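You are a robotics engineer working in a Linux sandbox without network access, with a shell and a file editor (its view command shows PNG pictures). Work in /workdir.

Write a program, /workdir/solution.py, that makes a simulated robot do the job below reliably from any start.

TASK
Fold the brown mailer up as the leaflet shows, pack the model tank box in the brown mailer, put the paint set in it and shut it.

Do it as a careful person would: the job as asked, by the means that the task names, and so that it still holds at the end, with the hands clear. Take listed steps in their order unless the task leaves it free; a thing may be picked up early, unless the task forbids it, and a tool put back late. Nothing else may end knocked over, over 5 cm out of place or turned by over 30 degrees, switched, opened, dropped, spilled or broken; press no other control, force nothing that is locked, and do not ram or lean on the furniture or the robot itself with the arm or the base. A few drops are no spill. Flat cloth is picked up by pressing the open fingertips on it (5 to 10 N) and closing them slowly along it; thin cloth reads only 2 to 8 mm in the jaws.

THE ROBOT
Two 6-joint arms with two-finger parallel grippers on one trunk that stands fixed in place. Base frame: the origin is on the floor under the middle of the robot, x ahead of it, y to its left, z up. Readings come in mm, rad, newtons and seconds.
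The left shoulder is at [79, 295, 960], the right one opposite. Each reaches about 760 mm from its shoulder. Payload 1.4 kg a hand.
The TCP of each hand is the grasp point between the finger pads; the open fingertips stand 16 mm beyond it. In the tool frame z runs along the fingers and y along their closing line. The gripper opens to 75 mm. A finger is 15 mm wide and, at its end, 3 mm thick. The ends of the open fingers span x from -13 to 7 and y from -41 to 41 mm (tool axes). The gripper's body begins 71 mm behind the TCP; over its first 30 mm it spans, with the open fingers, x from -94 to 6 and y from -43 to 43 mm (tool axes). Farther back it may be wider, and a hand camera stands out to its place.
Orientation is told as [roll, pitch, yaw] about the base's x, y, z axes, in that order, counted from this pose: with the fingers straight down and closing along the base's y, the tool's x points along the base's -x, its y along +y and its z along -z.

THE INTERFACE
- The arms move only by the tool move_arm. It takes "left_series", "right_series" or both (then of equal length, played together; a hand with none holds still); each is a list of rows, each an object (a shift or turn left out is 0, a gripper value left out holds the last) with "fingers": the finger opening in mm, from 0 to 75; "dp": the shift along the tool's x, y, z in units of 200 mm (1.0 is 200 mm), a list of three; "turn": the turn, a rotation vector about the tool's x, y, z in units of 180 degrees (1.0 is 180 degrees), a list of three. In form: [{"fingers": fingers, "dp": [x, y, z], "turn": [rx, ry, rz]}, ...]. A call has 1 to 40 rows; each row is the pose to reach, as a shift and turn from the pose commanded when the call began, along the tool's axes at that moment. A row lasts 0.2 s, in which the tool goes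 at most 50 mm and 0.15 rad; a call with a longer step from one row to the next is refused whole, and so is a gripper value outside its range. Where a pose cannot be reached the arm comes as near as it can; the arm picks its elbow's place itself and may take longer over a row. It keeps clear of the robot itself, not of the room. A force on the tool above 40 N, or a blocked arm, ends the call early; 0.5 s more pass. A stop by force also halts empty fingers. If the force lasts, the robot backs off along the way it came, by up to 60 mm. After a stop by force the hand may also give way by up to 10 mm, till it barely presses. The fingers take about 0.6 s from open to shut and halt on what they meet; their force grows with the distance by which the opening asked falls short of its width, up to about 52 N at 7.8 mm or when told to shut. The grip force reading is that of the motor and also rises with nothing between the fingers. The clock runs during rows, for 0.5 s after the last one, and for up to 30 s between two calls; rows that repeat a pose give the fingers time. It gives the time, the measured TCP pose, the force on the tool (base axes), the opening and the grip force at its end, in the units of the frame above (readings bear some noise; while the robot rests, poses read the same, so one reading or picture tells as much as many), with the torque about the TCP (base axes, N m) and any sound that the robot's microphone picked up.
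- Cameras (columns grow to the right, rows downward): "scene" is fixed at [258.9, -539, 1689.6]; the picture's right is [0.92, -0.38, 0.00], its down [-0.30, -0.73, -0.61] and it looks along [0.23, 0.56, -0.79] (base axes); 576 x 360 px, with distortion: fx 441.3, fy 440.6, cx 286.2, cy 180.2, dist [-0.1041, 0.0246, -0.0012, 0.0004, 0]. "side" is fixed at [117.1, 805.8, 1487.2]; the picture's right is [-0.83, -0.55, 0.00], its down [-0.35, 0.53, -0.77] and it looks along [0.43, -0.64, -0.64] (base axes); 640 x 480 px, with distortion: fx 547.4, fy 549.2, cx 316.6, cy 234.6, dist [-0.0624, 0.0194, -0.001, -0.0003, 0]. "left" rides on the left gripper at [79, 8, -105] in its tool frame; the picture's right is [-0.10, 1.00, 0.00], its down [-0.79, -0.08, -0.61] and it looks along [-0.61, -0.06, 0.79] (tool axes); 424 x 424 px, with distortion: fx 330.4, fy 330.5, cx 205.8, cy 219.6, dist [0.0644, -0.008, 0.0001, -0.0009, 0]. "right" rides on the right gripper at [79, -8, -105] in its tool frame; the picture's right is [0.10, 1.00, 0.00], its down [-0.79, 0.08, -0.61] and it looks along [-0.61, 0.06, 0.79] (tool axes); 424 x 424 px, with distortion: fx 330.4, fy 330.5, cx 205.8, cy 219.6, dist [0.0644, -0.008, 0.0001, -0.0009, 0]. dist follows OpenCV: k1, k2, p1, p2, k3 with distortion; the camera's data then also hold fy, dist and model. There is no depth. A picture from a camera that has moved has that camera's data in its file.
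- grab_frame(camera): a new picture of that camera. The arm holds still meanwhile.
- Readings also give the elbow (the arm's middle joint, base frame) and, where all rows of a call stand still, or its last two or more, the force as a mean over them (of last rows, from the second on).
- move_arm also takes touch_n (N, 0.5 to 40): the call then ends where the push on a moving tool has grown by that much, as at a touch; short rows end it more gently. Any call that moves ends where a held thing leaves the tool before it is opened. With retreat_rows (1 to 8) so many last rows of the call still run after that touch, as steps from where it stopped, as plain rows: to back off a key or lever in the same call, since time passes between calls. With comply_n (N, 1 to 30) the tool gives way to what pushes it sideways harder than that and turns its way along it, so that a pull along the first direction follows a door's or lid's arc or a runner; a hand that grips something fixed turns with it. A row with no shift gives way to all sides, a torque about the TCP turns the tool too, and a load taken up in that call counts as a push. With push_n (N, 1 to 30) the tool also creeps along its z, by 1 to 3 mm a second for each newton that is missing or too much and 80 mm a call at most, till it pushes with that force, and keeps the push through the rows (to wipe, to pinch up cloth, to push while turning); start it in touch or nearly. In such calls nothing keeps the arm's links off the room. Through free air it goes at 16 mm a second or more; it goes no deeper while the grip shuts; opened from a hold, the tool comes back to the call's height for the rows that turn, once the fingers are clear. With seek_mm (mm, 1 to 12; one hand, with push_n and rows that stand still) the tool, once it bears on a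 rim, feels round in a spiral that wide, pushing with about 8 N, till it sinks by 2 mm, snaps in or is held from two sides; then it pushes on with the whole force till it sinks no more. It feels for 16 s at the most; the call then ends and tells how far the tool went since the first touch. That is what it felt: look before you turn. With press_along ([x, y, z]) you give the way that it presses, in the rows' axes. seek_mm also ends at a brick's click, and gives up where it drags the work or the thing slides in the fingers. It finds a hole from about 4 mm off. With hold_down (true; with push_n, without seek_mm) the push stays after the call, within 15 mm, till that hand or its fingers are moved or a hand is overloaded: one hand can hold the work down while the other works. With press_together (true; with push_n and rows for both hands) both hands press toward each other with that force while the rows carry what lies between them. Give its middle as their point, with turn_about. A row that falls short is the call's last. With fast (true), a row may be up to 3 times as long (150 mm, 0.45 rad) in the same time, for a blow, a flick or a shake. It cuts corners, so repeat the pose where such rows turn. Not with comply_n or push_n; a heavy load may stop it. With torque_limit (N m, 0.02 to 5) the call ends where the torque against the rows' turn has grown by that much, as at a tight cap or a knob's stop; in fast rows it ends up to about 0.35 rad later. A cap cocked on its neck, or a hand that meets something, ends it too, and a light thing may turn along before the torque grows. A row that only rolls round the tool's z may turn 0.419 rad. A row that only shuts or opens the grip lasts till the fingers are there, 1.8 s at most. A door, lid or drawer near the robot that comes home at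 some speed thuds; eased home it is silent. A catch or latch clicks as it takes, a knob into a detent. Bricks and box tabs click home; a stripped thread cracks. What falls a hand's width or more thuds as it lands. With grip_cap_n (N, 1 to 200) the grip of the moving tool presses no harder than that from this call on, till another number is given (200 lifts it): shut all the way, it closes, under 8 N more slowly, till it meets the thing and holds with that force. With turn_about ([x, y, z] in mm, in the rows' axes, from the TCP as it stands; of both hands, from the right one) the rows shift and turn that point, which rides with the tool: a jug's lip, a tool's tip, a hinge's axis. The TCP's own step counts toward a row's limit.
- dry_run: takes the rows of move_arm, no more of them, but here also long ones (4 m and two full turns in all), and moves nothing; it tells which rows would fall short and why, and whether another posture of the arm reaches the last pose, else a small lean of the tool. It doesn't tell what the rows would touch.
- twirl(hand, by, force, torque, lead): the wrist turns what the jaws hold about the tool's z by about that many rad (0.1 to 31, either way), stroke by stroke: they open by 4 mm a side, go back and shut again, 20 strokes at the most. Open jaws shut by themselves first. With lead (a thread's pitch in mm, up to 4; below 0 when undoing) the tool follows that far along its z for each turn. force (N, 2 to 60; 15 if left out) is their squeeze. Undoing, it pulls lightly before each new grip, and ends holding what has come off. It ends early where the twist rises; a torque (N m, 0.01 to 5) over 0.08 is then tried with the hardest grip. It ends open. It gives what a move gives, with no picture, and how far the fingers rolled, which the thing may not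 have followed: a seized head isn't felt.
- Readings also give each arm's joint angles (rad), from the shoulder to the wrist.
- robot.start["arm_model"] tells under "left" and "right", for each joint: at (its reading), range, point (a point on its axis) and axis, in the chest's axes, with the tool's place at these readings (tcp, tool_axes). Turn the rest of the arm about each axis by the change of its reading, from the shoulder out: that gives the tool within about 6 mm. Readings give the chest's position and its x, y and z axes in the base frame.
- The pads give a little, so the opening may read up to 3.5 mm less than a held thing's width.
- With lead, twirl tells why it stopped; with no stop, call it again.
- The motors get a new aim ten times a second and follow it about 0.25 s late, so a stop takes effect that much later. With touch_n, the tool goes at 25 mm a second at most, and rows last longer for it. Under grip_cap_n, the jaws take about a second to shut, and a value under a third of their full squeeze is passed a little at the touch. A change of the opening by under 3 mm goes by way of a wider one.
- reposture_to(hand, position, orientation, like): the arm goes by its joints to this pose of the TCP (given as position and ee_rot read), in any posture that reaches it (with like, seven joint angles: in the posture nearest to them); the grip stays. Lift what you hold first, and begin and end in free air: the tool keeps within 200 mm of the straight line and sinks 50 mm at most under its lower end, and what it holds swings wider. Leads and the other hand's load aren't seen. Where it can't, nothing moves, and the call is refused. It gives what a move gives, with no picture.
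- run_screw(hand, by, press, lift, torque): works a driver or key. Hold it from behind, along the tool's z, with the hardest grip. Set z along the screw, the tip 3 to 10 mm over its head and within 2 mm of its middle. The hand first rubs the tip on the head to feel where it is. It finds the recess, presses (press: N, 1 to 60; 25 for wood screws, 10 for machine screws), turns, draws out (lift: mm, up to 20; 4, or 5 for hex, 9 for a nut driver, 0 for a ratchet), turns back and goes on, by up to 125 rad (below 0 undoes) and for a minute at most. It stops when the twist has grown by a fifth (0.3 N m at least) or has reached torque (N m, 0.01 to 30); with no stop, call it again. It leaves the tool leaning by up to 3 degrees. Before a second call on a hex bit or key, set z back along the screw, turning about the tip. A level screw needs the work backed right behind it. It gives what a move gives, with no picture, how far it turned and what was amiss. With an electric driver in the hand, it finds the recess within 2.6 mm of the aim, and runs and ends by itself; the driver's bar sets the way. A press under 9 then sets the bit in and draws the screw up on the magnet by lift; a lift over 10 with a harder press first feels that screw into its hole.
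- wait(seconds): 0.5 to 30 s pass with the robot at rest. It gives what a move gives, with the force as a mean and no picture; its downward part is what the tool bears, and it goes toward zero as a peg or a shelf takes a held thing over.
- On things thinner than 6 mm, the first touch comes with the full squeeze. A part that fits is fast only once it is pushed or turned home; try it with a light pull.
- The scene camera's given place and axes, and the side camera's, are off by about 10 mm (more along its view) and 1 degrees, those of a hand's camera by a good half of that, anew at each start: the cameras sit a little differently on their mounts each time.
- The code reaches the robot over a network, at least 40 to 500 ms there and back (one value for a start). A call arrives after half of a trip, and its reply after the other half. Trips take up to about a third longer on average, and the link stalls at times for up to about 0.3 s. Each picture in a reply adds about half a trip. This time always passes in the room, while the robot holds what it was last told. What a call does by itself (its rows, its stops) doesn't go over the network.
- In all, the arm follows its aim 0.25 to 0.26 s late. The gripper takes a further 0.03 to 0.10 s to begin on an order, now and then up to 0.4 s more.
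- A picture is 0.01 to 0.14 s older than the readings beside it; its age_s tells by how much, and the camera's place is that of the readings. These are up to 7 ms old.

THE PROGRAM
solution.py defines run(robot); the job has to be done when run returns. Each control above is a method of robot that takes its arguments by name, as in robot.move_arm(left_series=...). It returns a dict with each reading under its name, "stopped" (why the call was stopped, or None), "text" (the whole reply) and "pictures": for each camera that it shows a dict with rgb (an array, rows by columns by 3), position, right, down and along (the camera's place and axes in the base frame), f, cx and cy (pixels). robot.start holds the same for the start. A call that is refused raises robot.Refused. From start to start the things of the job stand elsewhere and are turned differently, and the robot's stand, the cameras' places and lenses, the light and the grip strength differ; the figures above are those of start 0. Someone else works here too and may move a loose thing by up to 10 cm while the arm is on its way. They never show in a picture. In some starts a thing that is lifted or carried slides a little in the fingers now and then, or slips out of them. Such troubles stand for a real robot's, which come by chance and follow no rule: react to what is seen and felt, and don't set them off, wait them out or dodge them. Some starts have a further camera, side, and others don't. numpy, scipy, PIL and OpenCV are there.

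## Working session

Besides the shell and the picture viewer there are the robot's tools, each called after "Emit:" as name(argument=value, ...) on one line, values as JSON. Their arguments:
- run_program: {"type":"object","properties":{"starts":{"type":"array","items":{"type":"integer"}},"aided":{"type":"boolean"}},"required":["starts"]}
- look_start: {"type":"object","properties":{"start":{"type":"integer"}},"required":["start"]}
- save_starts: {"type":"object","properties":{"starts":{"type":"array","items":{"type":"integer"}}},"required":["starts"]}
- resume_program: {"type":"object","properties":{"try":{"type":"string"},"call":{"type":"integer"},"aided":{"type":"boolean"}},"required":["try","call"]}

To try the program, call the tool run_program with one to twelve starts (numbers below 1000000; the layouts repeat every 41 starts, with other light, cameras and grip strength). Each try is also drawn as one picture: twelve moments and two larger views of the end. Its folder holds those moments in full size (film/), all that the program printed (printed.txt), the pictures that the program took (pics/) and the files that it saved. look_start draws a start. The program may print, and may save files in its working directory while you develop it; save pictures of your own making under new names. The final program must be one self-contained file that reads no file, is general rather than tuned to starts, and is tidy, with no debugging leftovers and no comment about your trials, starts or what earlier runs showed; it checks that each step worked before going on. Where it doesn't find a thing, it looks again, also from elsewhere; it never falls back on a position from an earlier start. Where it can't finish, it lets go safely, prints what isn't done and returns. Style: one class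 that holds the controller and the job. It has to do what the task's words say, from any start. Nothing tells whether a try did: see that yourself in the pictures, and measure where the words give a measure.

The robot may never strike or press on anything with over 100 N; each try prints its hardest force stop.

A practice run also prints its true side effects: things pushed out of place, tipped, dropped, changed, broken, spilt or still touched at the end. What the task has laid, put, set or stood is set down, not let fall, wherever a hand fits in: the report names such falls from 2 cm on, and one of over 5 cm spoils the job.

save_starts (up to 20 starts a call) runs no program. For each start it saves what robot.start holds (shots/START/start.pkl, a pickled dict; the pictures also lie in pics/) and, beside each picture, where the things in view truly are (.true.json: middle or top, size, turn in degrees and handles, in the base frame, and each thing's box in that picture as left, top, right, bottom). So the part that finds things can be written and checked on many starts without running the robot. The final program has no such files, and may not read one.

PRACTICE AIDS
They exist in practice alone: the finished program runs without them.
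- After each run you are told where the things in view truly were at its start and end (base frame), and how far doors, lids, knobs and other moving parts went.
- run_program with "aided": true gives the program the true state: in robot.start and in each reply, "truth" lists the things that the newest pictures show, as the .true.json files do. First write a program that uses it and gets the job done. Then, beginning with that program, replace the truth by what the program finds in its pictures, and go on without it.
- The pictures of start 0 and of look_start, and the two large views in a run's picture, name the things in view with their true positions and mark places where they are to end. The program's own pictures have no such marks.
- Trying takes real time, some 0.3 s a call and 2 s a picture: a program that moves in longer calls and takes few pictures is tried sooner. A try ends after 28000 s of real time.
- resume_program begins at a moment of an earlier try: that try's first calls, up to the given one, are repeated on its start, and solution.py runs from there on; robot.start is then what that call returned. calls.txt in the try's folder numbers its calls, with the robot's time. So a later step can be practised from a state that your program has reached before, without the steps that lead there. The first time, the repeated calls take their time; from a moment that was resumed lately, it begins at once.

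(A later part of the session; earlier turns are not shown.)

```bash
cd /workdir; cat src/c_model.py src/d_see.py
```

```text
    # ------------------------------------------------------------------ the mailer's model

    @staticmethod
    def cut_panels():
        def panel(name, parent, pivot, across, outline):
            outline = np.array(outline, float)
            normals = unit((np.roll(outline, -1, 0) - outline) @ [[0, -1], [1, 0]])
            return Panel(name, parent, np.r_[pivot, CARD / 2], np.array([across[1], -across[0], 0.0]), outline, normals,
                         (normals * outline).sum(1))

        panels = [panel("base", None, (0, 0), (0, 0), BASE)] + [panel(*row) for row in PANELS[:4]]
        middle = [p.name for p in panels]
        for hand, side in SIDE.items():
            for name, parent, pivot, across, outline in PANELS[4:]:
                flip = np.array([side, 1])
                panels.append(panel(f"{hand} {name}", parent if parent in middle else f"{hand} {parent}",
                                    flip * pivot, flip * across, (flip * outline)[::side]))
        return panels

    def box(self):
        return frame(Rotation.from_euler("xyz", self.state[POSE][:3]).as_matrix(), self.state[POSE][3:])

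    def side(self, hand, pose=None):
        """The mailer's frame with u towards that hand."""
        return (self.box() if pose is None else pose) @ np.diag([SIDE[hand], 1.0, 1.0, 1.0])

    def crease(self, name, towards, poses=None):
        """A frame on the panel's crease that rides with its parent: u along it, the way of `towards`; v across it."""
        panel = self.panels[self.index[name]]
        pose = (self.panel_poses() if poses is None else poses)[self.index[panel.parent]]
        along = panel.axis * np.sign(pose[:3, :3] @ panel.axis @ towards)
        return pose @ frame(np.array([along, np.cross(Z, panel.axis), Z]).T, panel.pivot * (1, 1, 0))

    def fold(self, name):
        return np.degrees(self.state[FOLDS][self.index[name] - 1])

    def panel_poses(self):
        """For each panel, the pose that takes the flat blank's coordinates to the base frame."""
        poses = [self.box()]
        for panel, angle in zip(self.panels[1:], self.state[FOLDS]):
            rotation = cv2.Rodrigues(panel.axis * angle)[0]
            poses.append(poses[self.index[panel.parent]] @ frame(rotation, panel.pivot - rotation @ panel.pivot))
        return np.array(poses)

    def restart(self, where, values, deviations):
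        """Sets part of the state anew, unrelated to all that is known."""
        where = np.arange(len(self.state))[where]
        self.state[where] = values
        self.spread[where, :] = self.spread[:, where] = 0
        self.spread[where, where] = np.square(deviations)

    def expect(self, name, degrees, doubt):
        self.restart(FOLDS.start + self.index[name] - 1, np.radians(degrees), np.radians(doubt))

    def place(self, pose, doubt):
        """Takes the mailer to lie on the table about there."""
        yaw = np.arctan2(pose[1, 0], pose[0, 0])
        self.restart(POSE, [0, 0, yaw, pose[0, 3], pose[1, 3], TABLE], [1e-3, 1e-3, doubt / 150, doubt, doubt, 0.1])

    def edge_marks(self):
        """Points along the cut edges and the creases, each with its panel and the direction out of that."""
        marks = []
        for k, panel in enumerate(self.panels[1:], 1):
            corners = panel.outline
            for n, (first, second) in enumerate(zip(corners, np.roll(corners, -1, 0))):
                count = max(1, int(np.linalg.norm(second - first) / 5))
                for part in (np.arange(count) + 0.5) / count:
                    point, crease = first + part * (second - first), n == len(corners) - 1
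                    joined = any(p.parent == panel.name and (p.normals @ (point + 2.5 * panel.normals[n]) < p.limits).all()
                                 for p in self.panels)
                    notch = np.hypot(point[0], point[1] + 112) < 13
                    slot = abs(abs(point[0]) - 88) < 3 and abs(point[1]) < 14 or abs(point[0]) > 215 and abs(point[1]) < 12
                    if (crease or not joined) and not (notch or slot):
                        marks.append((k, self.index[panel.parent] if crease else k, *point, *panel.normals[n],
                                      panel.name.endswith(("top", "inner"))))
        marks = np.array(marks)
        flat, owners, mates = np.zeros((len(marks), 1)), marks[:, 0].astype(int), marks[:, 1].astype(int)
        moved = np.eye(len(self.panels), dtype=bool)
        for k, panel in enumerate(self.panels[1:], 1):
            moved[k] |= moved[self.index[panel.parent]]
        return {"panel": owners, "mate": mates, "point": np.c_[marks[:, 2:4], flat + CARD / 2], "out": np.c_[marks[:, 4:6], flat],
                "crease": owners != mates, "double": marks[:, 6] > 0, "moved": moved[mates, 1:]}

    # ------------------------------------------------------------------ seeing

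    def snap(self, camera):
        return self.prepare(camera, self.robot.grab_frame(camera=camera)["pictures"][camera])

    def prepare(self, camera, picture):
        axes = Rotation.from_matrix(np.array([picture[key] for key in ("right", "down", "along")]).T).as_matrix()
        shot = {"camera": camera, "pose": frame(axes, picture["position"]), "rgb": picture["rgb"],
                "focal": np.array([picture["f"], picture.get("fy", picture["f"])]),
                "centre": np.array([picture["cx"], picture["cy"]]), "dist": np.array(picture.get("dist", np.zeros(5)))}
        if camera in HANDS:
            shot.update(joints=self.read_joints(camera), opening=self.opening[camera],
                        pose=inverse(self.read_pose(camera)) @ shot["pose"])
        colour = gaussian_filter(picture["rgb"].astype(np.float32), (0.7, 0.7, 0))
        red, green, blue = colour.transpose(2, 0, 1)
        card = (red - blue > 0.28 * red) & (green > 0.6 * red) & (red > 30)
        share = (red - blue) / (red + 8) * (green > 0.55 * red) * (green < red)
        level = np.median(share[card]) if card.any() else 0.45
        shot.update(red=red, brown=red - blue, card=card, tint=np.clip(share / level, 0, 1), dark=0.55 * np.median(red[card]) if card.any() else 70)
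        return shot

    def camera_pose(self, shot):
        """The camera's true pose, and how each of its unknowns would move it (turn, shift at the origin)."""
        camera, twists = shot["camera"], np.zeros((len(self.state), 6))
        pose = shot["pose"]
        if camera in HANDS:
            tool, axes, points = self.true_chain(camera, shot["joints"])
            twists[ZERO[camera]] = np.c_[axes, np.cross(points, axes)]
            pose = tool @ pose
        for where in (MOUNT[camera], WOBBLE):
            pose = pose @ screw(self.state[where])
            axes = pose[:3, :3].T
            twists[where] = np.block([[axes, np.cross(pose[:3, 3], axes)], [np.zeros((3, 3)), axes]])
        return pose, twists

    @staticmethod
    def project(shot, pose, points):
        local = carry(inverse(pose), points)
        x, y = (local[..., k] / np.maximum(local[..., 2], 1.0) for k in (0, 1))
        k1, k2, p1, p2, _ = shot["dist"]
        r2 = np.minimum(x * x + y * y, 1.5)
        radial = 1 + k1 * r2 + k2 * r2 * r2
        return np.stack([x * radial + 2 * p1 * x * y + p2 * (r2 + 2 * x * x),
                         y * radial + 2 * p2 * x * y + p1 * (r2 + 2 * y * y)], -1) * shot["focal"] + shot["centre"]

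    @staticmethod
    def sample(image, pixels):
        return map_coordinates(image, [pixels[..., 1], pixels[..., 0]], order=1, mode="nearest")

    def learn_fingertips(self, shot):
        """Finds the two open fingertips in a hand's picture, which tells where its camera sits."""
        where, level = MOUNT[shot["camera"]], np.median(shot["red"][shot["card"]]) if shot["card"].any() else 150
        tips = np.array([(6.0, side * (shot["opening"] / 2 + 1.4), 14.0) for side in (-1, 1)])

        def pixels(mount):
            return self.project(shot, shot["pose"] @ screw(mount), tips)

        for k, guess in enumerate(pixels(self.state[where])):
            left, top = np.maximum(guess.astype(int) - (35, 40), 0)
            window = cv2.resize(shot["red"][top:top + 90, left:left + 70], None, fx=4, fy=4, interpolation=cv2.INTER_CUBIC)
            finger = np.percentile(window[-60:], 10)
            dark = cv2.morphologyEx((window < (finger + level) / 2).astype(np.uint8), cv2.MORPH_OPEN, np.ones((7, 7)))
            labels = cv2.connectedComponents(dark)[1]
            rows, columns = np.nonzero((labels == np.bincount(labels[-1], dark[-1]).argmax()) & (dark > 0))
            if len(rows) < 2000 or rows.min() < 8 or np.ptp(columns[rows < rows.min() + 28]) > 50:
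                continue
            seen = np.array([columns[rows < rows.min() + 8].mean() - 1.5, rows.min() - 2]) / 4 + (left, top)
            now = pixels(self.state[where])[k]
            slope = np.zeros((2, len(self.state)))
            slope[:, where] = np.array([(pixels(self.state[where] + d)[k] - now) / 1e-4 for d in 1e-4 * np.eye(6)]).T
            doubt = slope @ self.spread @ slope.T + 0.7 ** 2 * np.eye(2)
            if (seen - now) @ np.linalg.solve(doubt, seen - now) < 20:
                gain = self.spread @ slope.T @ np.linalg.inv(doubt)
                self.state += gain @ (seen - now)
                self.spread -= gain @ slope @ self.spread

    def card_hits(self, eye, points, poses):
        """For each panel and point, how far along the line from the eye the panel is met (1 at the point), or inf."""
        parts = []
        for panel, pose in zip(self.panels, poses):
            start, ends = (eye - pose[:3, 3]) @ pose[:3, :3], (points - pose[:3, 3]) @ pose[:3, :3]
            part = (CARD / 2 - start[2]) / (ends[:, 2] - start[2] + 1e-9)
            hits = start[:2] + part[:, None] * (ends[:, :2] - start[:2])
            parts.append(np.where((part > 0) & ((hits @ panel.normals.T - panel.limits).max(1) < 0), part, np.inf))
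        return np.array(parts)

    def edges_in_view(self, shot, among=True):
        """The marks that the picture should show: their numbers, kinds, places on their panels, pixels and normals."""
        camera, poses, marks = self.camera_pose(shot)[0], self.panel_poses(), self.marks
        numbers = np.nonzero(np.ones(len(marks["panel"]), bool) & among)[0]
        owners, mates, crease = (marks[key][numbers] for key in ("panel", "mate", "crease"))
        own, mate, eye = poses[owners], poses[mates], camera[:3, 3]
        points = np.einsum("nij,nj->ni", own[:, :3, :3], marks["point"][numbers]) + own[:, :3, 3]
        out, onward = (np.einsum("nij,nj->ni", pose[:, :3, :3], marks["out"][numbers]) for pose in (own, mate))
        rays, along = unit(points - eye), np.cross(own[:, :3, 2], out)
        across = unit(np.cross(along, rays))
        across *= np.where(dot(across, out) < 0, -1, 1)[:, None]
        face, other = (pose[:, :3, 2] * -np.sign(dot(pose[:, :3, 2], rays))[:, None] for pose in (own, mate))
        flat = crease & (dot(out, onward) > 0.9)
        inner = crease & (dot(across, onward) > 0)
        rim = np.where(crease, 1, np.abs(dot(face, across)))[:, None] * across
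        lying = ~crease & (points[:, 2] < TABLE + 2 * CARD) & (face[:, 2] > 0.9)
        points = points + CARD / 2 * np.select([inner[:, None], lying[:, None]], [unit(face + other), face], rim)
        hits = self.card_hits(eye, points, poses)
        hits[owners, np.arange(len(numbers))] = hits[mates, np.arange(len(numbers))] = np.inf
        distance = np.linalg.norm(points - eye, axis=1)
        beside = points + across * (1 + 4 * distance / shot["focal"][0])[:, None]
        kinds = np.where(flat, GROOVE, np.where(self.card_hits(eye, beside, poses).min(0) < np.inf, STEP, OUTLINE))
        pixels, size = self.project(shot, camera, points), np.array(shot["red"].shape[::-1])
        tangents = self.project(shot, camera, points + along) - pixels
        normals = unit(tangents @ [[0, -1], [1, 0]])
        normals *= np.sign(dot(self.project(shot, camera, points + across) - pixels, normals))[:, None]
        seen = (hits.min(0) > 1 - 1 / distance) & (rays @ camera[:3, 2] > 0.3) & (np.abs(pixels - size / 2) < size / 2 - 8).all(1)
        seen &= ~(flat & marks["double"][numbers]) & (np.abs(dot(along, rays)) < 0.95)
        local = np.einsum("nji,nj->ni", own[:, :3, :3], points - own[:, :3, 3])
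        return Edges(*(column[seen] for column in (numbers, kinds, local, pixels, normals)))

    def edge_strength(self, shot, edges, reach):
        """Steps across each edge, how much the picture looks like such an edge there, and whether it speaks against it."""
        steps, size = np.arange(-reach - 8, reach + 8.01, 0.5), np.array(shot["red"].shape[::-1])
        lines = edges.pixels[:, None] + edges.normals[:, None] * steps[:, None]
        sideways = (edges.normals @ [[0, -1], [1, 0]])[:, None]
        brown, red, tint = (np.mean([self.sample(shot[key], lines + d * sideways) for d in (-2.5, 0, 2.5)], axis=0)
                            for key in ("brown", "red", "tint"))
        light = np.log(red + 4)
        outline = -2 * gaussian_filter1d(tint, 1.5, order=1, axis=1) / 0.12
        outline *= (np.roll(tint, 7, 1) > 0.6) & (np.roll(tint, -9, 1) < 0.4) & (np.roll(red, -12, 1) > shot["dark"])
        card = (np.roll(tint, 9, 1) > 0.5) & (np.roll(tint, -9, 1) > 0.5)
        step = 2 * np.abs(gaussian_filter1d(light, 2, order=1, axis=1)) / 0.04 * card
        groove = 150 * gaussian_filter1d(light, 4, order=2, axis=1) * card / 0.1
        strength = np.select([edges.kinds[:, None] == OUTLINE, edges.kinds[:, None] == STEP], [outline, step], groove)
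        inside = (np.abs(lines - size / 2) < size / 2 - 3).all(-1)
        covered = (np.minimum(np.roll(red, 7, 1), np.roll(red, -7, 1)) < shot["dark"]) & ~card
        wrong = (np.roll(tint, 7, 1) < 0.3) & (np.roll(red, 7, 1) > shot["dark"])
        kept = np.abs(steps) <= reach
        strength *= np.roll(inside, -12, 1) & np.roll(inside, 9, 1)
        return steps[kept], strength[:, kept], np.where(wrong, 1.5, np.where(covered, 0, 0.5))[:, len(steps) // 2]

    def support(self, shot, among=True):
        """How well the picture bears out these marks."""
        edges = self.edges_in_view(shot, among)
        if not len(edges.numbers):
            return 0.0
        steps, strength, against = self.edge_strength(shot, edges, 2.5)
        gain = (np.minimum(strength, 1.5) * (1 - (steps / 4) ** 2)).max(1) - against
        return float(gain[edges.kinds != GROOVE].sum())

    def edge_errors(self, shot, edges):
        """How far the marks lie from their edges (pixels), and how that changes with the state."""
        (pose, twists), poses = self.camera_pose(shot), self.panel_poses()
        own = poses[self.marks["panel"][edges.numbers]]
        points = np.einsum("nij,nj->ni", own[:, :3, :3], edges.points) + own[:, :3, 3]
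        pixels = self.project(shot, pose, points)
        slopes = np.stack([dot(self.project(shot, pose, points + 0.01 * axis) - pixels, edges.normals) / 0.01 for axis in np.eye(3)], 1)
        axes = np.array([poses[0][:3, 0], poses[0][:3, 1], Z])
        twists = -twists
        twists[POSE] = np.block([[axes, np.cross(poses[0][:3, 3], axes)], [np.zeros((3, 3)), np.eye(3)]])
        for k, (panel, link) in enumerate(zip(self.panels[1:], poses[1:]), FOLDS.start):
            axis = link[:3, :3] @ panel.axis
            twists[k] = np.r_[axis, np.cross(carry(link, panel.pivot), axis)]
        jacobian = np.c_[np.cross(points, slopes), slopes] @ twists.T
        jacobian[:, FOLDS] *= self.marks["moved"][edges.numbers]
        return dot(pixels - edges.pixels, edges.normals), jacobian

    def find_edges(self, shot, reach, among):
        """Looks across each mark in view for its edge; only outlines are trusted from far off."""
        edges = self.edges_in_view(shot, among)
        steps, strength, _ = self.edge_strength(shot, edges, reach)
        best = (np.minimum(strength, 2 + 0.1 * strength) * (1 - 0.4 * np.abs(steps) / reach)).argmax(1).clip(1, len(steps) - 2)
        before, peak, after = (strength[np.arange(len(best)), best + k] for k in (-1, 0, 1))
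        offsets = steps[best] + 0.5 * np.clip(0.5 * (before - after) / np.minimum(before - 2 * peak + after, -1e-9), -1, 1)
        found = (peak > 0.7) & (np.abs(offsets) < reach - 0.3) & ((edges.kinds == OUTLINE) | (reach <= 6))
        edges = edges._replace(pixels=edges.pixels + edges.normals * offsets[:, None])
        return Edges(*(column[found] for column in edges))

    def draw_in(self, shot, prior, reaches, among=True):
        """Draws the state towards the edges in the picture; gives what is then known of it."""
        knowledge = np.linalg.inv(self.spread)
        for reach in reaches:
            edges = self.find_edges(shot, reach, among)
            scale = np.maximum(np.where(edges.kinds == STEP, 1.8, 0.9), reach / 4)
            for _ in range(3):
                errors, jacobian = self.edge_errors(shot, edges)
                weights = 1 / (scale ** 2 + errors ** 2)
                curvature = knowledge + jacobian.T @ (jacobian * weights[:, None])
                self.state -= np.linalg.solve(curvature, jacobian.T @ (errors * weights) + knowledge @ (self.state - prior))
        return curvature

    def fit(self, shot, reaches, unsure=None):
        """Brings the model into line with the picture. `unsure` names folds that may lie anywhere in a range."""
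        self.restart(WOBBLE, 0, [0.004] * 3 + [0.9] * 3)
        prior, unsure = self.state.copy(), {self.index[name]: span for name, span in (unsure or {}).items()}
        riding = {k: self.marks["moved"][:, k - 1] for k in unsure}
        self.draw_in(shot, prior, reaches, ~np.any([*riding.values(), ~(self.marks["panel"] > 0)], axis=0))
        for k, (low, high) in unsure.items():
            where, scores = FOLDS.start + k - 1, []
            angles = np.radians(np.arange(low, high + 0.1, 2.5 if riding[k].sum() < 100 else 1))
            for self.state[where] in angles:
                scores.append(self.support(shot, riding[k]) - 2 * abs(self.state[where] - prior[where]))
            prior[where] = angles[np.argmax(scores)]
            self.restart(where, prior[where], 0.06)
        self.spread = np.linalg.inv(self.draw_in(shot, prior, (6, 4, 3)))
        return self.support(shot)
```

```bash
cd /workdir; cat src/e_job.py
```

```text
    # ------------------------------------------------------------------ small moves

    @staticmethod
    def tilted(yaw, pitch, roll=0, swing=0):
        """Tool axes: fingers down and the camera `yaw` degrees from +u; the wrist then leant to +u, to -v, swung about z."""
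        return turn(Z, swing) @ turn(U, roll) @ turn(V, pitch) @ turn(Z, yaw) @ np.diag([1.0, -1.0, -1.0])

    @staticmethod
    def flap(along, radius, degrees, outside=0.0):
        """A point of a panel folded that far, in its crease's frame, and the way that folds it further."""
        c, s = polar(degrees)
        return np.array([along, radius * c + outside * s, CARD / 2 + radius * s - outside * c]), np.array([0, -s, c])

    def supposing(self, **folds):
        """The panels' poses if these creases stood at these angles."""
        kept = self.state.copy()
        for name, degrees in folds.items():
            self.state[FOLDS.start + self.index[name.replace("_", " ")] - 1] = np.radians(degrees)
        poses, self.state = self.panel_poses(), kept
        return poses

    def outside(self, hand, name, u, v, depth, folds, base=None):
        """A point off the panel's outer face (u, v as on the blank, u towards the hand) and its inward normal."""
        pose = inverse(self.side(hand) if base is None else base) @ self.supposing(**folds)[self.index[name]]
        return carry(pose, (SIDE[hand] * u, v, -depth)), pose[:3, 2]

    def mark_room(self, edge):
        """Notes the table's front edge, and keeps the arms off the leaflet, which leans at the back beside the blank."""
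        beside = self.box()[1, 3]
        self.edge, self.lane = edge, np.clip(beside, -105, 90)
        foot = frame(turn(V, 36), (edge + 305, beside + 400, TABLE))
        self.obstacles = [(foot @ frame(position=(50, 0, 165)), (50, 290, 165))]

    def site(self, yaw, nearest, margin):
        """A place for the mailer, no nearer to the robot than `nearest` and `margin` behind the table's edge."""
        return frame(turn(Z, yaw + 0.04 * self.lane), (max(nearest, self.edge + margin), self.lane, TABLE))

    def park(self, *hands):
        self.travel(**{hand: Spot(frame(turn(Z, SIDE[hand] * 60) @ DOWN, (300, -SIDE[hand] * 300, 940)), 75, np.zeros(6))
                       for hand in hands})

    def hold_down(self, hand, u, v, pitch, opening, swing=0):
        """Pins the card to the table with both open fingertips."""
        base, rotation = self.side(hand), self.tilted(0, pitch, 0, swing)
        self.travel(**{hand: self.spot(base, (u, v, 25), rotation, opening, POINT)})
        self.land(hand, self.spot(base, (u, v, CARD), rotation, opening, POINT, -11 * Z))

    def check_grip(self, hand, what, cap=200):
        """Gives the fingers time to shut on a single layer of card, and shuts them anew if they hold it too weakly."""
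        for _ in range(3):
            if self.reading[hand + "_opening"] < 6:
                if self.reading[hand + "_grip_force"] > min(cap, 40) * 0.6:
                    break
                self.grip(hand, 8, cap)
            self.grip(hand, 0, cap, rest=3)
        if not 0.8 < self.reading[hand + "_opening"] < 6:
            raise Trouble(f"the {hand} hand missed {what}")

    def lift_off(self, hand, rise=30):
        self.leave(hand, self.here(hand, rise * Z))

    def drag(self, target):
        """Slides the blank to the target under two fingertips."""
        now = self.box()
        spin = np.degrees(rotvec(target[:3, :3] @ now[:3, :3].T))[2]
        middle = (now[:3, 3] + target[:3, 3]) / 2
        hand = "left" if middle[1] > 0 else "right"
        way = (self.arms[hand]["points"][0] - middle) * SIDE[hand]
        bearing = np.degrees(np.arctan2(way[1], way[0]))
        first, last = (self.side(hand, frame(turn(Z, bearing + part * spin), pose[:3, 3]))
                       for part, pose in ((-0.5, now), (0.5, target)))
        rotation, point, press = self.tilted(0, 15), CARD * Z, -9 * Z
        self.travel(**{hand: self.spot(first, 25 * Z, rotation, 75, POINT)})
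        point = point + Z * self.land(hand, self.spot(first, point, rotation, 75, POINT, press))
        pull = 4 * unit(-carry(inverse(last), now[:3, 3]))
        for _ in range(3):
            self.move(pace=15, rest=1, **{hand: self.spot(last, point, rotation, 75, POINT, press + pull)})
            miss = carry(inverse(last) @ self.tool(hand), POINT) * (1, 1, 0)
            if np.linalg.norm(miss) < 5:
                break
            pull = pull - 0.12 * miss
        self.lift_off(hand)
        self.place(target, 10)
        return hand

    def within_reach(self, hand, spot):
        """The spot, drawn towards the middle of the hand's range until the arm is at ease there."""
        way = np.array([350, -SIDE[hand] * 150, 880]) - spot.pose[:3, 3]
        for part in np.linspace(0, 1, 9):
            nearer = spot._replace(pose=frame(position=part * way) @ spot.pose)
            joints, margin = self.solve(hand, nearer.pose)
            if margin > 0.15 and self.room_gap(self.balls(hand, joints, spot.opening)) > 30:
                break
        return nearer

    def look(self, hand, u=120, v=-20, z=110):
        self.travel(**{hand: self.within_reach(hand, self.spot(self.side(hand), (u, v, z), self.tilted(0, 10, 10), 75))})
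        return self.fit(self.snap(hand), (40, 25, 15, 8, 5, 3, 3))

    def calibrate(self):
        """Each hand looks at the flat blank from several postures, which gives its joint zeros and its camera's mount."""
        base = frame(turn(Z, -90), self.box()[:3, 3])
        views = [((110, 0, 120), 0, 10, 15), ((95, -10, 90), -80, 15, 15), ((110, 20, 80), 0, 35, -25),
                 ((110, 0, 90), -45, 5, 35), ((100, 30, 110), 30, 30, 25)]
        for n, (point, *angles) in enumerate(views):
            self.travel(**{hand: self.within_reach(hand, self.spot(self.side(hand, base), point, self.tilted(*angles), 75))
                           for hand in HANDS})
            for hand in HANDS:
                shot = self.snap(hand)
                self.learn_fingertips(shot)
                self.fit(shot, (45, 35, 25, 15, 8, 5, 3, 3) if n < 2 else (20, 12, 6, 3, 3))

    # ------------------------------------------------------------------ the long walls

    def pry_front(self, hand):
        """One fingertip pins the base behind the crease, the other presses on the front wall's edge and rolls it up."""
        crease, point, span = self.crease("front", SIDE[hand] * -V), np.array([35, -8, CARD]), WALL + 8
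        pitch = 10 if self.fold("front") < 8 else 35

        def spot(roll, opening, gap, press=12, rise=0):
            return self.spot(crease, point + rise * Z, self.tilted(0, pitch, roll), opening, near_pad(gap), -press * Z)

        self.travel(**{hand: spot(-3, 75, 75, 0, 20 + self.fold("front") / 2)})
        self.settle(hand)
        point[2] += self.land(hand, spot(-3, 75, 75))
        self.move(cap=13, rest=3, **{hand: spot(-3, span - 22, span - 2)})
        gap = self.reading[hand + "_opening"]
        roll = max([26] + [roll for roll in range(28, 42, 2) if self.solve(hand, spot(roll, 75, gap).pose)[1] > 0.24])
        self.move(**{hand: spot(roll, span - 22, gap)})
        self.move(rest=2, cap=200, **{hand: spot(roll - 6, 75, gap, 0)})
        self.move(pace=15, **{hand: spot(10, 75, span, 0, 35)})

    def swing_front(self, hand, target):
        """The far pad swings the front wall up by its edge; the hand grips it, slides the blank home and bends it far in."""
        crease, start = self.crease("front", SIDE[hand] * -V), self.fold("front")
        shallow = min(14, self.flap(0, WALL, start, 1.5)[0][2] - 7)

        def at_edge(degrees, force=0, squeeze=0, shift=(0, 0, 0)):
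            point, onward = self.flap(38, WALL, degrees, 1.5)
            depth = np.interp(degrees, (40, 70), (shallow, 30)) * np.r_[0, polar(78)]
            return self.spot(crease, point - depth + shift, self.tilted(0, 35, -12), 45, far_pad(45),
                             force * onward + squeeze * np.cross(U, onward))

        def gripping(degrees, gap=3, opening=0, push=(0, 0, 0), radius=30):
            point = self.flap(38, radius, degrees, 1.5)[0]
            return self.spot(crease, point, self.tilted(0, 35, degrees - 90), opening, far_pad(gap), push)

        self.hold_down(OTHER[hand], 45, 4, 38, 62)
        self.travel(**{hand: at_edge(start, shift=(0, 10, 22))})
        self.move(pace=10, **{hand: at_edge(start, shift=(0, 7, 0))})
        self.settle(hand)
        self.move(rest=2, **{hand: at_edge(start, squeeze=3)})
        self.move(pace=8, **{hand: [at_edge(a, 3.5 * min(1, (a - start) / 25), np.interp(a, (35, 60), (3, 0)))
                                    for a in np.linspace(start, 70, 7)]})
        self.move(pace=8, rest=3, **{hand: [gripping(78, 25, 25, -3 * V), gripping(78, 10, 10, -2 * V), gripping(78)]})
        self.check_grip(hand, "the front wall")
        self.lift_off(OTHER[hand])
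        self.park(OTHER[hand])
        self.move(pace=10, **{hand: gripping(96)})
        self.place(target, 8)
        crease = self.crease("front", SIDE[hand] * -V)
        self.move(pace=15, **{hand: gripping(96)})
        bends = [gripping(degrees, push=-5 * Z) for degrees in (105, 115, 121, 127, 133)]
        self.move(pace=10, rest=1, **{hand: [spot for spot in bends if self.solve(hand, spot.pose)[1] > 0.14]})
        self.move(pace=10, **{hand: [gripping(degrees, push=-2 * Z) for degrees in (110, 92)]})
        self.grip(hand, 36, rest=2)
        self.move(**{hand: gripping(92, 3, 36, radius=85)})
        self.expect("front", 66, 8)

    def take_wing(self):
        """The left hand tips the blank up by its front wall, and the right one takes the lid's wing between its fingers."""
        crease = self.crease("right wing", -U)

        def under(v, z, gap=45, opening=45):
            return self.spot(crease, (-12, v, z), self.tilted(0, 20, WING - 90), opening, far_pad(gap))

        self.travel(right=under(72, 28))
        self.move(pace=10, right=under(66, 5), left=self.on_front("left", rise=1, roll=6))
        self.settle("right")
        self.move(pace=6, right=[under(46, 5), under(38, 7), under(29, 11)])
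        self.move(pace=6, left=self.on_front("left", press=7))
        self.move(pace=8, cap=14, rest=5, right=[under(28, 14, 20, 20), under(29, 15, 3, 0)])
        self.check_grip("right", "the lid's wing", 14)

    def lift_back(self):
        """The right hand lifts the lid by its wing until the back wall's crease has given."""
        def holding(back, lid, force, wing=WING):
            poses = self.supposing(back=back, lid=lid)
            spot = self.spot(self.crease("right wing", -U - Z, poses), self.flap(-12, 33, wing, 1.5)[0],
                             self.tilted(0, 20 - 0.66 * back, wing - 90), 0, far_pad(3))
            return spot._replace(wrench=np.r_[force * poses[self.index["back"]][:3, 2], 0, 0, 0])

        self.hold_down("left", 68, -8, 39, 52, -12)
        self.move(pace=15, right=[holding(back, min(back / 3, 8), min(1.6, back / 20)) for back in np.linspace(8, 84, 9)])
        self.move(pace=15, right=[holding(82, 8, 1.4, 5), holding(80, 8, 1.2, -18), holding(70, 5, 1, 3), holding(46, 0, 0, 16)])
        self.grip("right", 30, cap=200, rest=2)
        self.move(right=Spot(self.here("right").pose @ frame(position=-45 * Z), 30, np.zeros(6)))
        self.lift_off("left")
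        self.expect("back", 42, 10)
        self.expect("right wing", 0, 6)

    def behind_lid(self, degrees, radius=111, pitch=62, force=0, inward=0, along=62, gap=0):
        """The right hand's shut fingers at the outer face of the back wall or the lid, pushing it on and towards its crease."""
        point, onward = self.flap(along, radius, degrees, 2 + gap + 12 * max(0, polar(degrees)[0]))
        return self.spot(self.crease("back", -V), point, self.tilted(-90, pitch), 0, (7, 0, 15),
                         force * onward + inward * np.cross(U, onward))

    def press_back(self, force):
        """Pushes the back wall over and presses it far down, so that it springs back to nearly upright."""
        start = self.fold("back")
        self.hold_down("left", 165, 0, 41, 75)
        beside = self.behind_lid(start, 128, 72, along=155, gap=14)
        self.travel(right=beside._replace(pose=frame(position=30 * Z) @ beside.pose))
        self.move(pace=15, right=[beside, self.behind_lid(start, 128, 72, along=70, gap=14)])
        self.move(pace=12, right=[self.behind_lid(*row) for row in np.linspace((start, 128, 72, 0, 0, 70), (100, 114, 64, 2.3, 1.5, 64), 6)])
        down = [(116, 110, 58, 2.6, 1.5), (130, 100, 50, 3, 1.5), (138, 80, 42, 3.8, 2.5), (144, 60, 35, 7, 3.5), (150, 52, 35, 13, 4.5)]
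        self.move(pace=10, right=[self.behind_lid(*row) for row in down])
        for extra in (-6, -3, 0):
            self.move(pace=10, rest=1, right=self.behind_lid(154, 51, 35, force + extra, 0.34 * (force + extra)))
        up = [(146, 52, 35, 6, 2), (138, 55, 38, 2.5, 1), (125, 58, 45, 1.5), (110, 66, 54, 0.8), (95, 72, 62), (80, 75, 62),
              (80, 85, 62, 0, 0, 150, 10)]
        self.move(pace=12, right=[self.behind_lid(*row) for row in up])
        self.lift_off("left")
        self.expect("back", 86, 6)
        for hand in HANDS:
            self.expect(f"{hand} back ear", -20, 10)

    def nudge_back(self):
        """Brings the back wall as far forward as its crease will keep it."""
        start = self.fold("back")
        self.travel(right=self.behind_lid(start, along=150, gap=16))
        self.move(pace=15, right=[self.behind_lid(start, gap=16)] + [self.behind_lid(b, force=0.5) for b in (85, 101)]
                  + [self.behind_lid(84, gap=10), self.behind_lid(84, along=150, gap=12)])
        self.expect("back", 86, 3)

    def on_front(self, hand, gap=3, opening=0, press=0, rise=0, roll=0):
        """The hand astride the front wall; with a roll, the mailer is tipped up about that hand's side."""
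        base = self.side(hand) @ frame(position=88 * U) @ frame(turn(V, roll), (0, 0, rise)) @ frame(position=-88 * U)
        point = (38, -49.5 + min(4, gap - 3), CARD if self.fold(hand + " outer") < 45 else 26)
        return self.spot(base, point, self.tilted(0, 38), opening, far_pad(gap), -press * Z)

    def hold_front(self, hand):
        """Stands the front wall upright between the fingers, which from then on hold the whole mailer."""
        self.travel(**{hand: self.on_front(hand, 52, 52, rise=75)})
        self.move(pace=15, **{hand: self.on_front(hand, 52, 52, rise=15)})
        self.settle(hand)
        press = 6 if self.fold(hand + " outer") < 45 else 0
        self.move(pace=8, rest=1, **{hand: self.on_front(hand, 52, 52, rise=-press / 2)})
        self.move(pace=4, cap=200, rest=3, **{hand: [self.on_front(hand, gap, gap, press) for gap in (52, 40, 30, 20, 12)]
                                              + [self.on_front(hand, press=press)]})
        self.check_grip(hand, "the front wall")
        self.expect("front", 90, 2)

    def carry_to(self, hand, target):
        """The hand that holds the front wall slides the mailer to the target."""
        self.move(**{hand: self.on_front(hand, rise=3)})
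        self.place(target, 5)
        self.move(pace=15, **{hand: self.on_front(hand, rise=3)})
        self.settle(hand)
        self.set_down(hand)

    def set_down(self, hand):
        """The hand that holds the front wall presses the mailer on the table."""
        self.move(pace=8, rest=1, **{hand: self.on_front(hand, rise=-4)})
        self.move(rest=1, **{hand: self.on_front(hand, press=6)})

    def drop_front(self, hand):
        self.leave(hand)
        self.grip(hand, 24, rest=2)
        self.lift_off(hand, 80)

    # ------------------------------------------------------------------ the sides

    def stroke_ear(self, hand, wall, tilt, end):
        """The shut fingers stroke the ear round, low down, and go back the way they came."""
        base, name = self.side(hand), f"{hand} {wall} ear"
        start, rest = self.fold(name), 0.53 * end

        def spot(degrees, force=0, gap=0, shift=(0, 0, 0)):
            point, onward = self.outside(hand, name, np.interp(degrees, (20, 60), (126, 124)), 65 if wall == "back" else -65,
                                         gap + 2 + 3 * abs(polar(degrees)[1]), {name: degrees})
            return self.spot(base, np.r_[point[:2], 16.5] + shift, self.tilted(*tilt), 0, (3, 0, 15), force * onward * (1, 1, 0))

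        self.travel(**{hand: spot(start, gap=14, shift=(30, 0, 20))})
        self.move(pace=12, **{hand: spot(start, gap=14)})
        self.settle(hand)
        self.move(pace=10, rest=1, **{hand: [spot(degrees, np.interp(degrees - start, (0, 20, 190), (0, 1, 1.8)))
                                             for degrees in np.linspace(start, end, int((end - start) / 18) + 2)]})
        back = [spot(degrees, force) for degrees, force in np.linspace((end - 15, 0.8), (rest - 12, 0), 4)]
        self.move(pace=12, **{hand: back + [spot(rest - 20, 0, 5, (25, 0, 20))]})
        self.expect(name, rest, 10)

    def fold_ears(self, hand):
        self.stroke_ear(hand, "back", (-90, 52, 8, -25), 115)
        self.look(hand)
        self.stroke_ear(hand, "back", (12, 46, 24, -6), 170)
        self.stroke_ear(hand, "front", (0, 45, 2, 0), 170)

    def roll_side(self, hand):
        """Sweeps the side flap up and over the ears, then pinches it and draws it down until its tab clicks."""
        crease, holder = self.crease(hand + " outer", -U), OTHER[hand]
        held = inverse(self.tool(holder)) @ self.box()

        def spot(point, axis=90, gap=0, opening=None, push=(0, 0, 0)):
            return self.spot(crease, point, self.tilted(0, 25, axis - 90), gap if opening is None else opening,
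                             (2, gap / 2 + 2, 15.3), push)

        def flap(outer, top, inner, radius):
            folds = {hand + " outer": outer, hand + " top": top, hand + " inner": inner}
            return self.outside(hand, hand + " inner", 156 + radius, -10, 0, folds, crease)

        def curled(outer, gap=0, shift=(0, 0, 0)):
            point, onward = self.flap(10, 46, outer, 1.5 + gap)
            return self.spot(crease, point + shift, self.tilted(0, 25, -33), 70, (2, -35, 15.3), (gap == 0) * 1.5 * onward)

        start = self.fold(hand + " outer")
        if start > 30:
            self.travel(**{hand: curled(start, 10, (0, 25, 38))})
            self.move(pace=12, **{hand: [curled(start, 10)] + [curled(outer) for outer in np.linspace(start, 89, 4)]})
        else:
            self.travel(**{hand: spot((10, 142, 30), 40)})
            self.move(pace=10, **{hand: spot((10, 140, 7), 40), holder: self.on_front(holder, rise=2, roll=4)})
            self.settle(hand)
            self.move(pace=8, **{hand: spot((10, 116, 7), 40)})
            self.set_down(holder)
            self.place(self.tool(holder) @ held, 3)
            crease, sweep = self.crease(hand + " outer", -U), []
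            for folds in ((15, 6, 6), (40, 10, 10), (65, 14, 14), (86, 20, 20), (88, 40, 38), (88, 55, 45)):
                point, onward = flap(*folds, 42)
                if sum(folds) < 53:
                    point = flap(*folds, 60)[0] - 20 * np.r_[0, polar(53)]
                sweep.append(spot(point, np.clip(sum(folds) - 30, 40, 90), 70 * (sum(folds) > 160), push=0.7 * onward))
            self.move(pace=15, **{hand: sweep})
        down = [flap(90, 90, inner, radius)[0] for inner, radius in ((30, 45), (45, 48), (57, 52), (65, 55))]
        self.move(pace=10, rest=1, **{hand: [spot(point, gap=min(70, 1 - point[1])) for point in down]})
        self.move(pace=4, rest=5, cap=200, **{hand: [spot((10, -22, 10), gap=23), spot((10, -10, 10), gap=9, opening=0)]})
        self.grip(hand, 0, cap=8, rest=2)
        self.move(pace=3, rest=2, **{hand: [spot((10, -10, 5), gap=9, opening=0, push=-force * Z) for force in (4, 8, 11)]})
        self.leave(hand)
        self.grip(hand, 28, cap=200, rest=2)
        self.lift_off(hand, 85)
        for name, degrees in (("outer", 90), ("top", 80), ("inner", 98), ("front ear", 90), ("back ear", 90)):
            self.expect(f"{hand} {name}", degrees, 5)

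    def seat_side(self, hand, pitch):
        """Presses the rolled side's top strip level, with the fingers' flat ends if the hand has room to stand upright."""
        base, rotation, at = self.side(hand), self.tilted(0, pitch, 14 * (pitch < 10)), (6 * (pitch > 10), 0, 15.3)
        self.travel(**{hand: self.spot(base, (84, -8, 82), rotation, 0, at)})
        self.settle(hand)
        self.land(hand, self.spot(base, (84, -8, 64), rotation, 0, at, -14 * Z))
        self.lift_off(hand)
```

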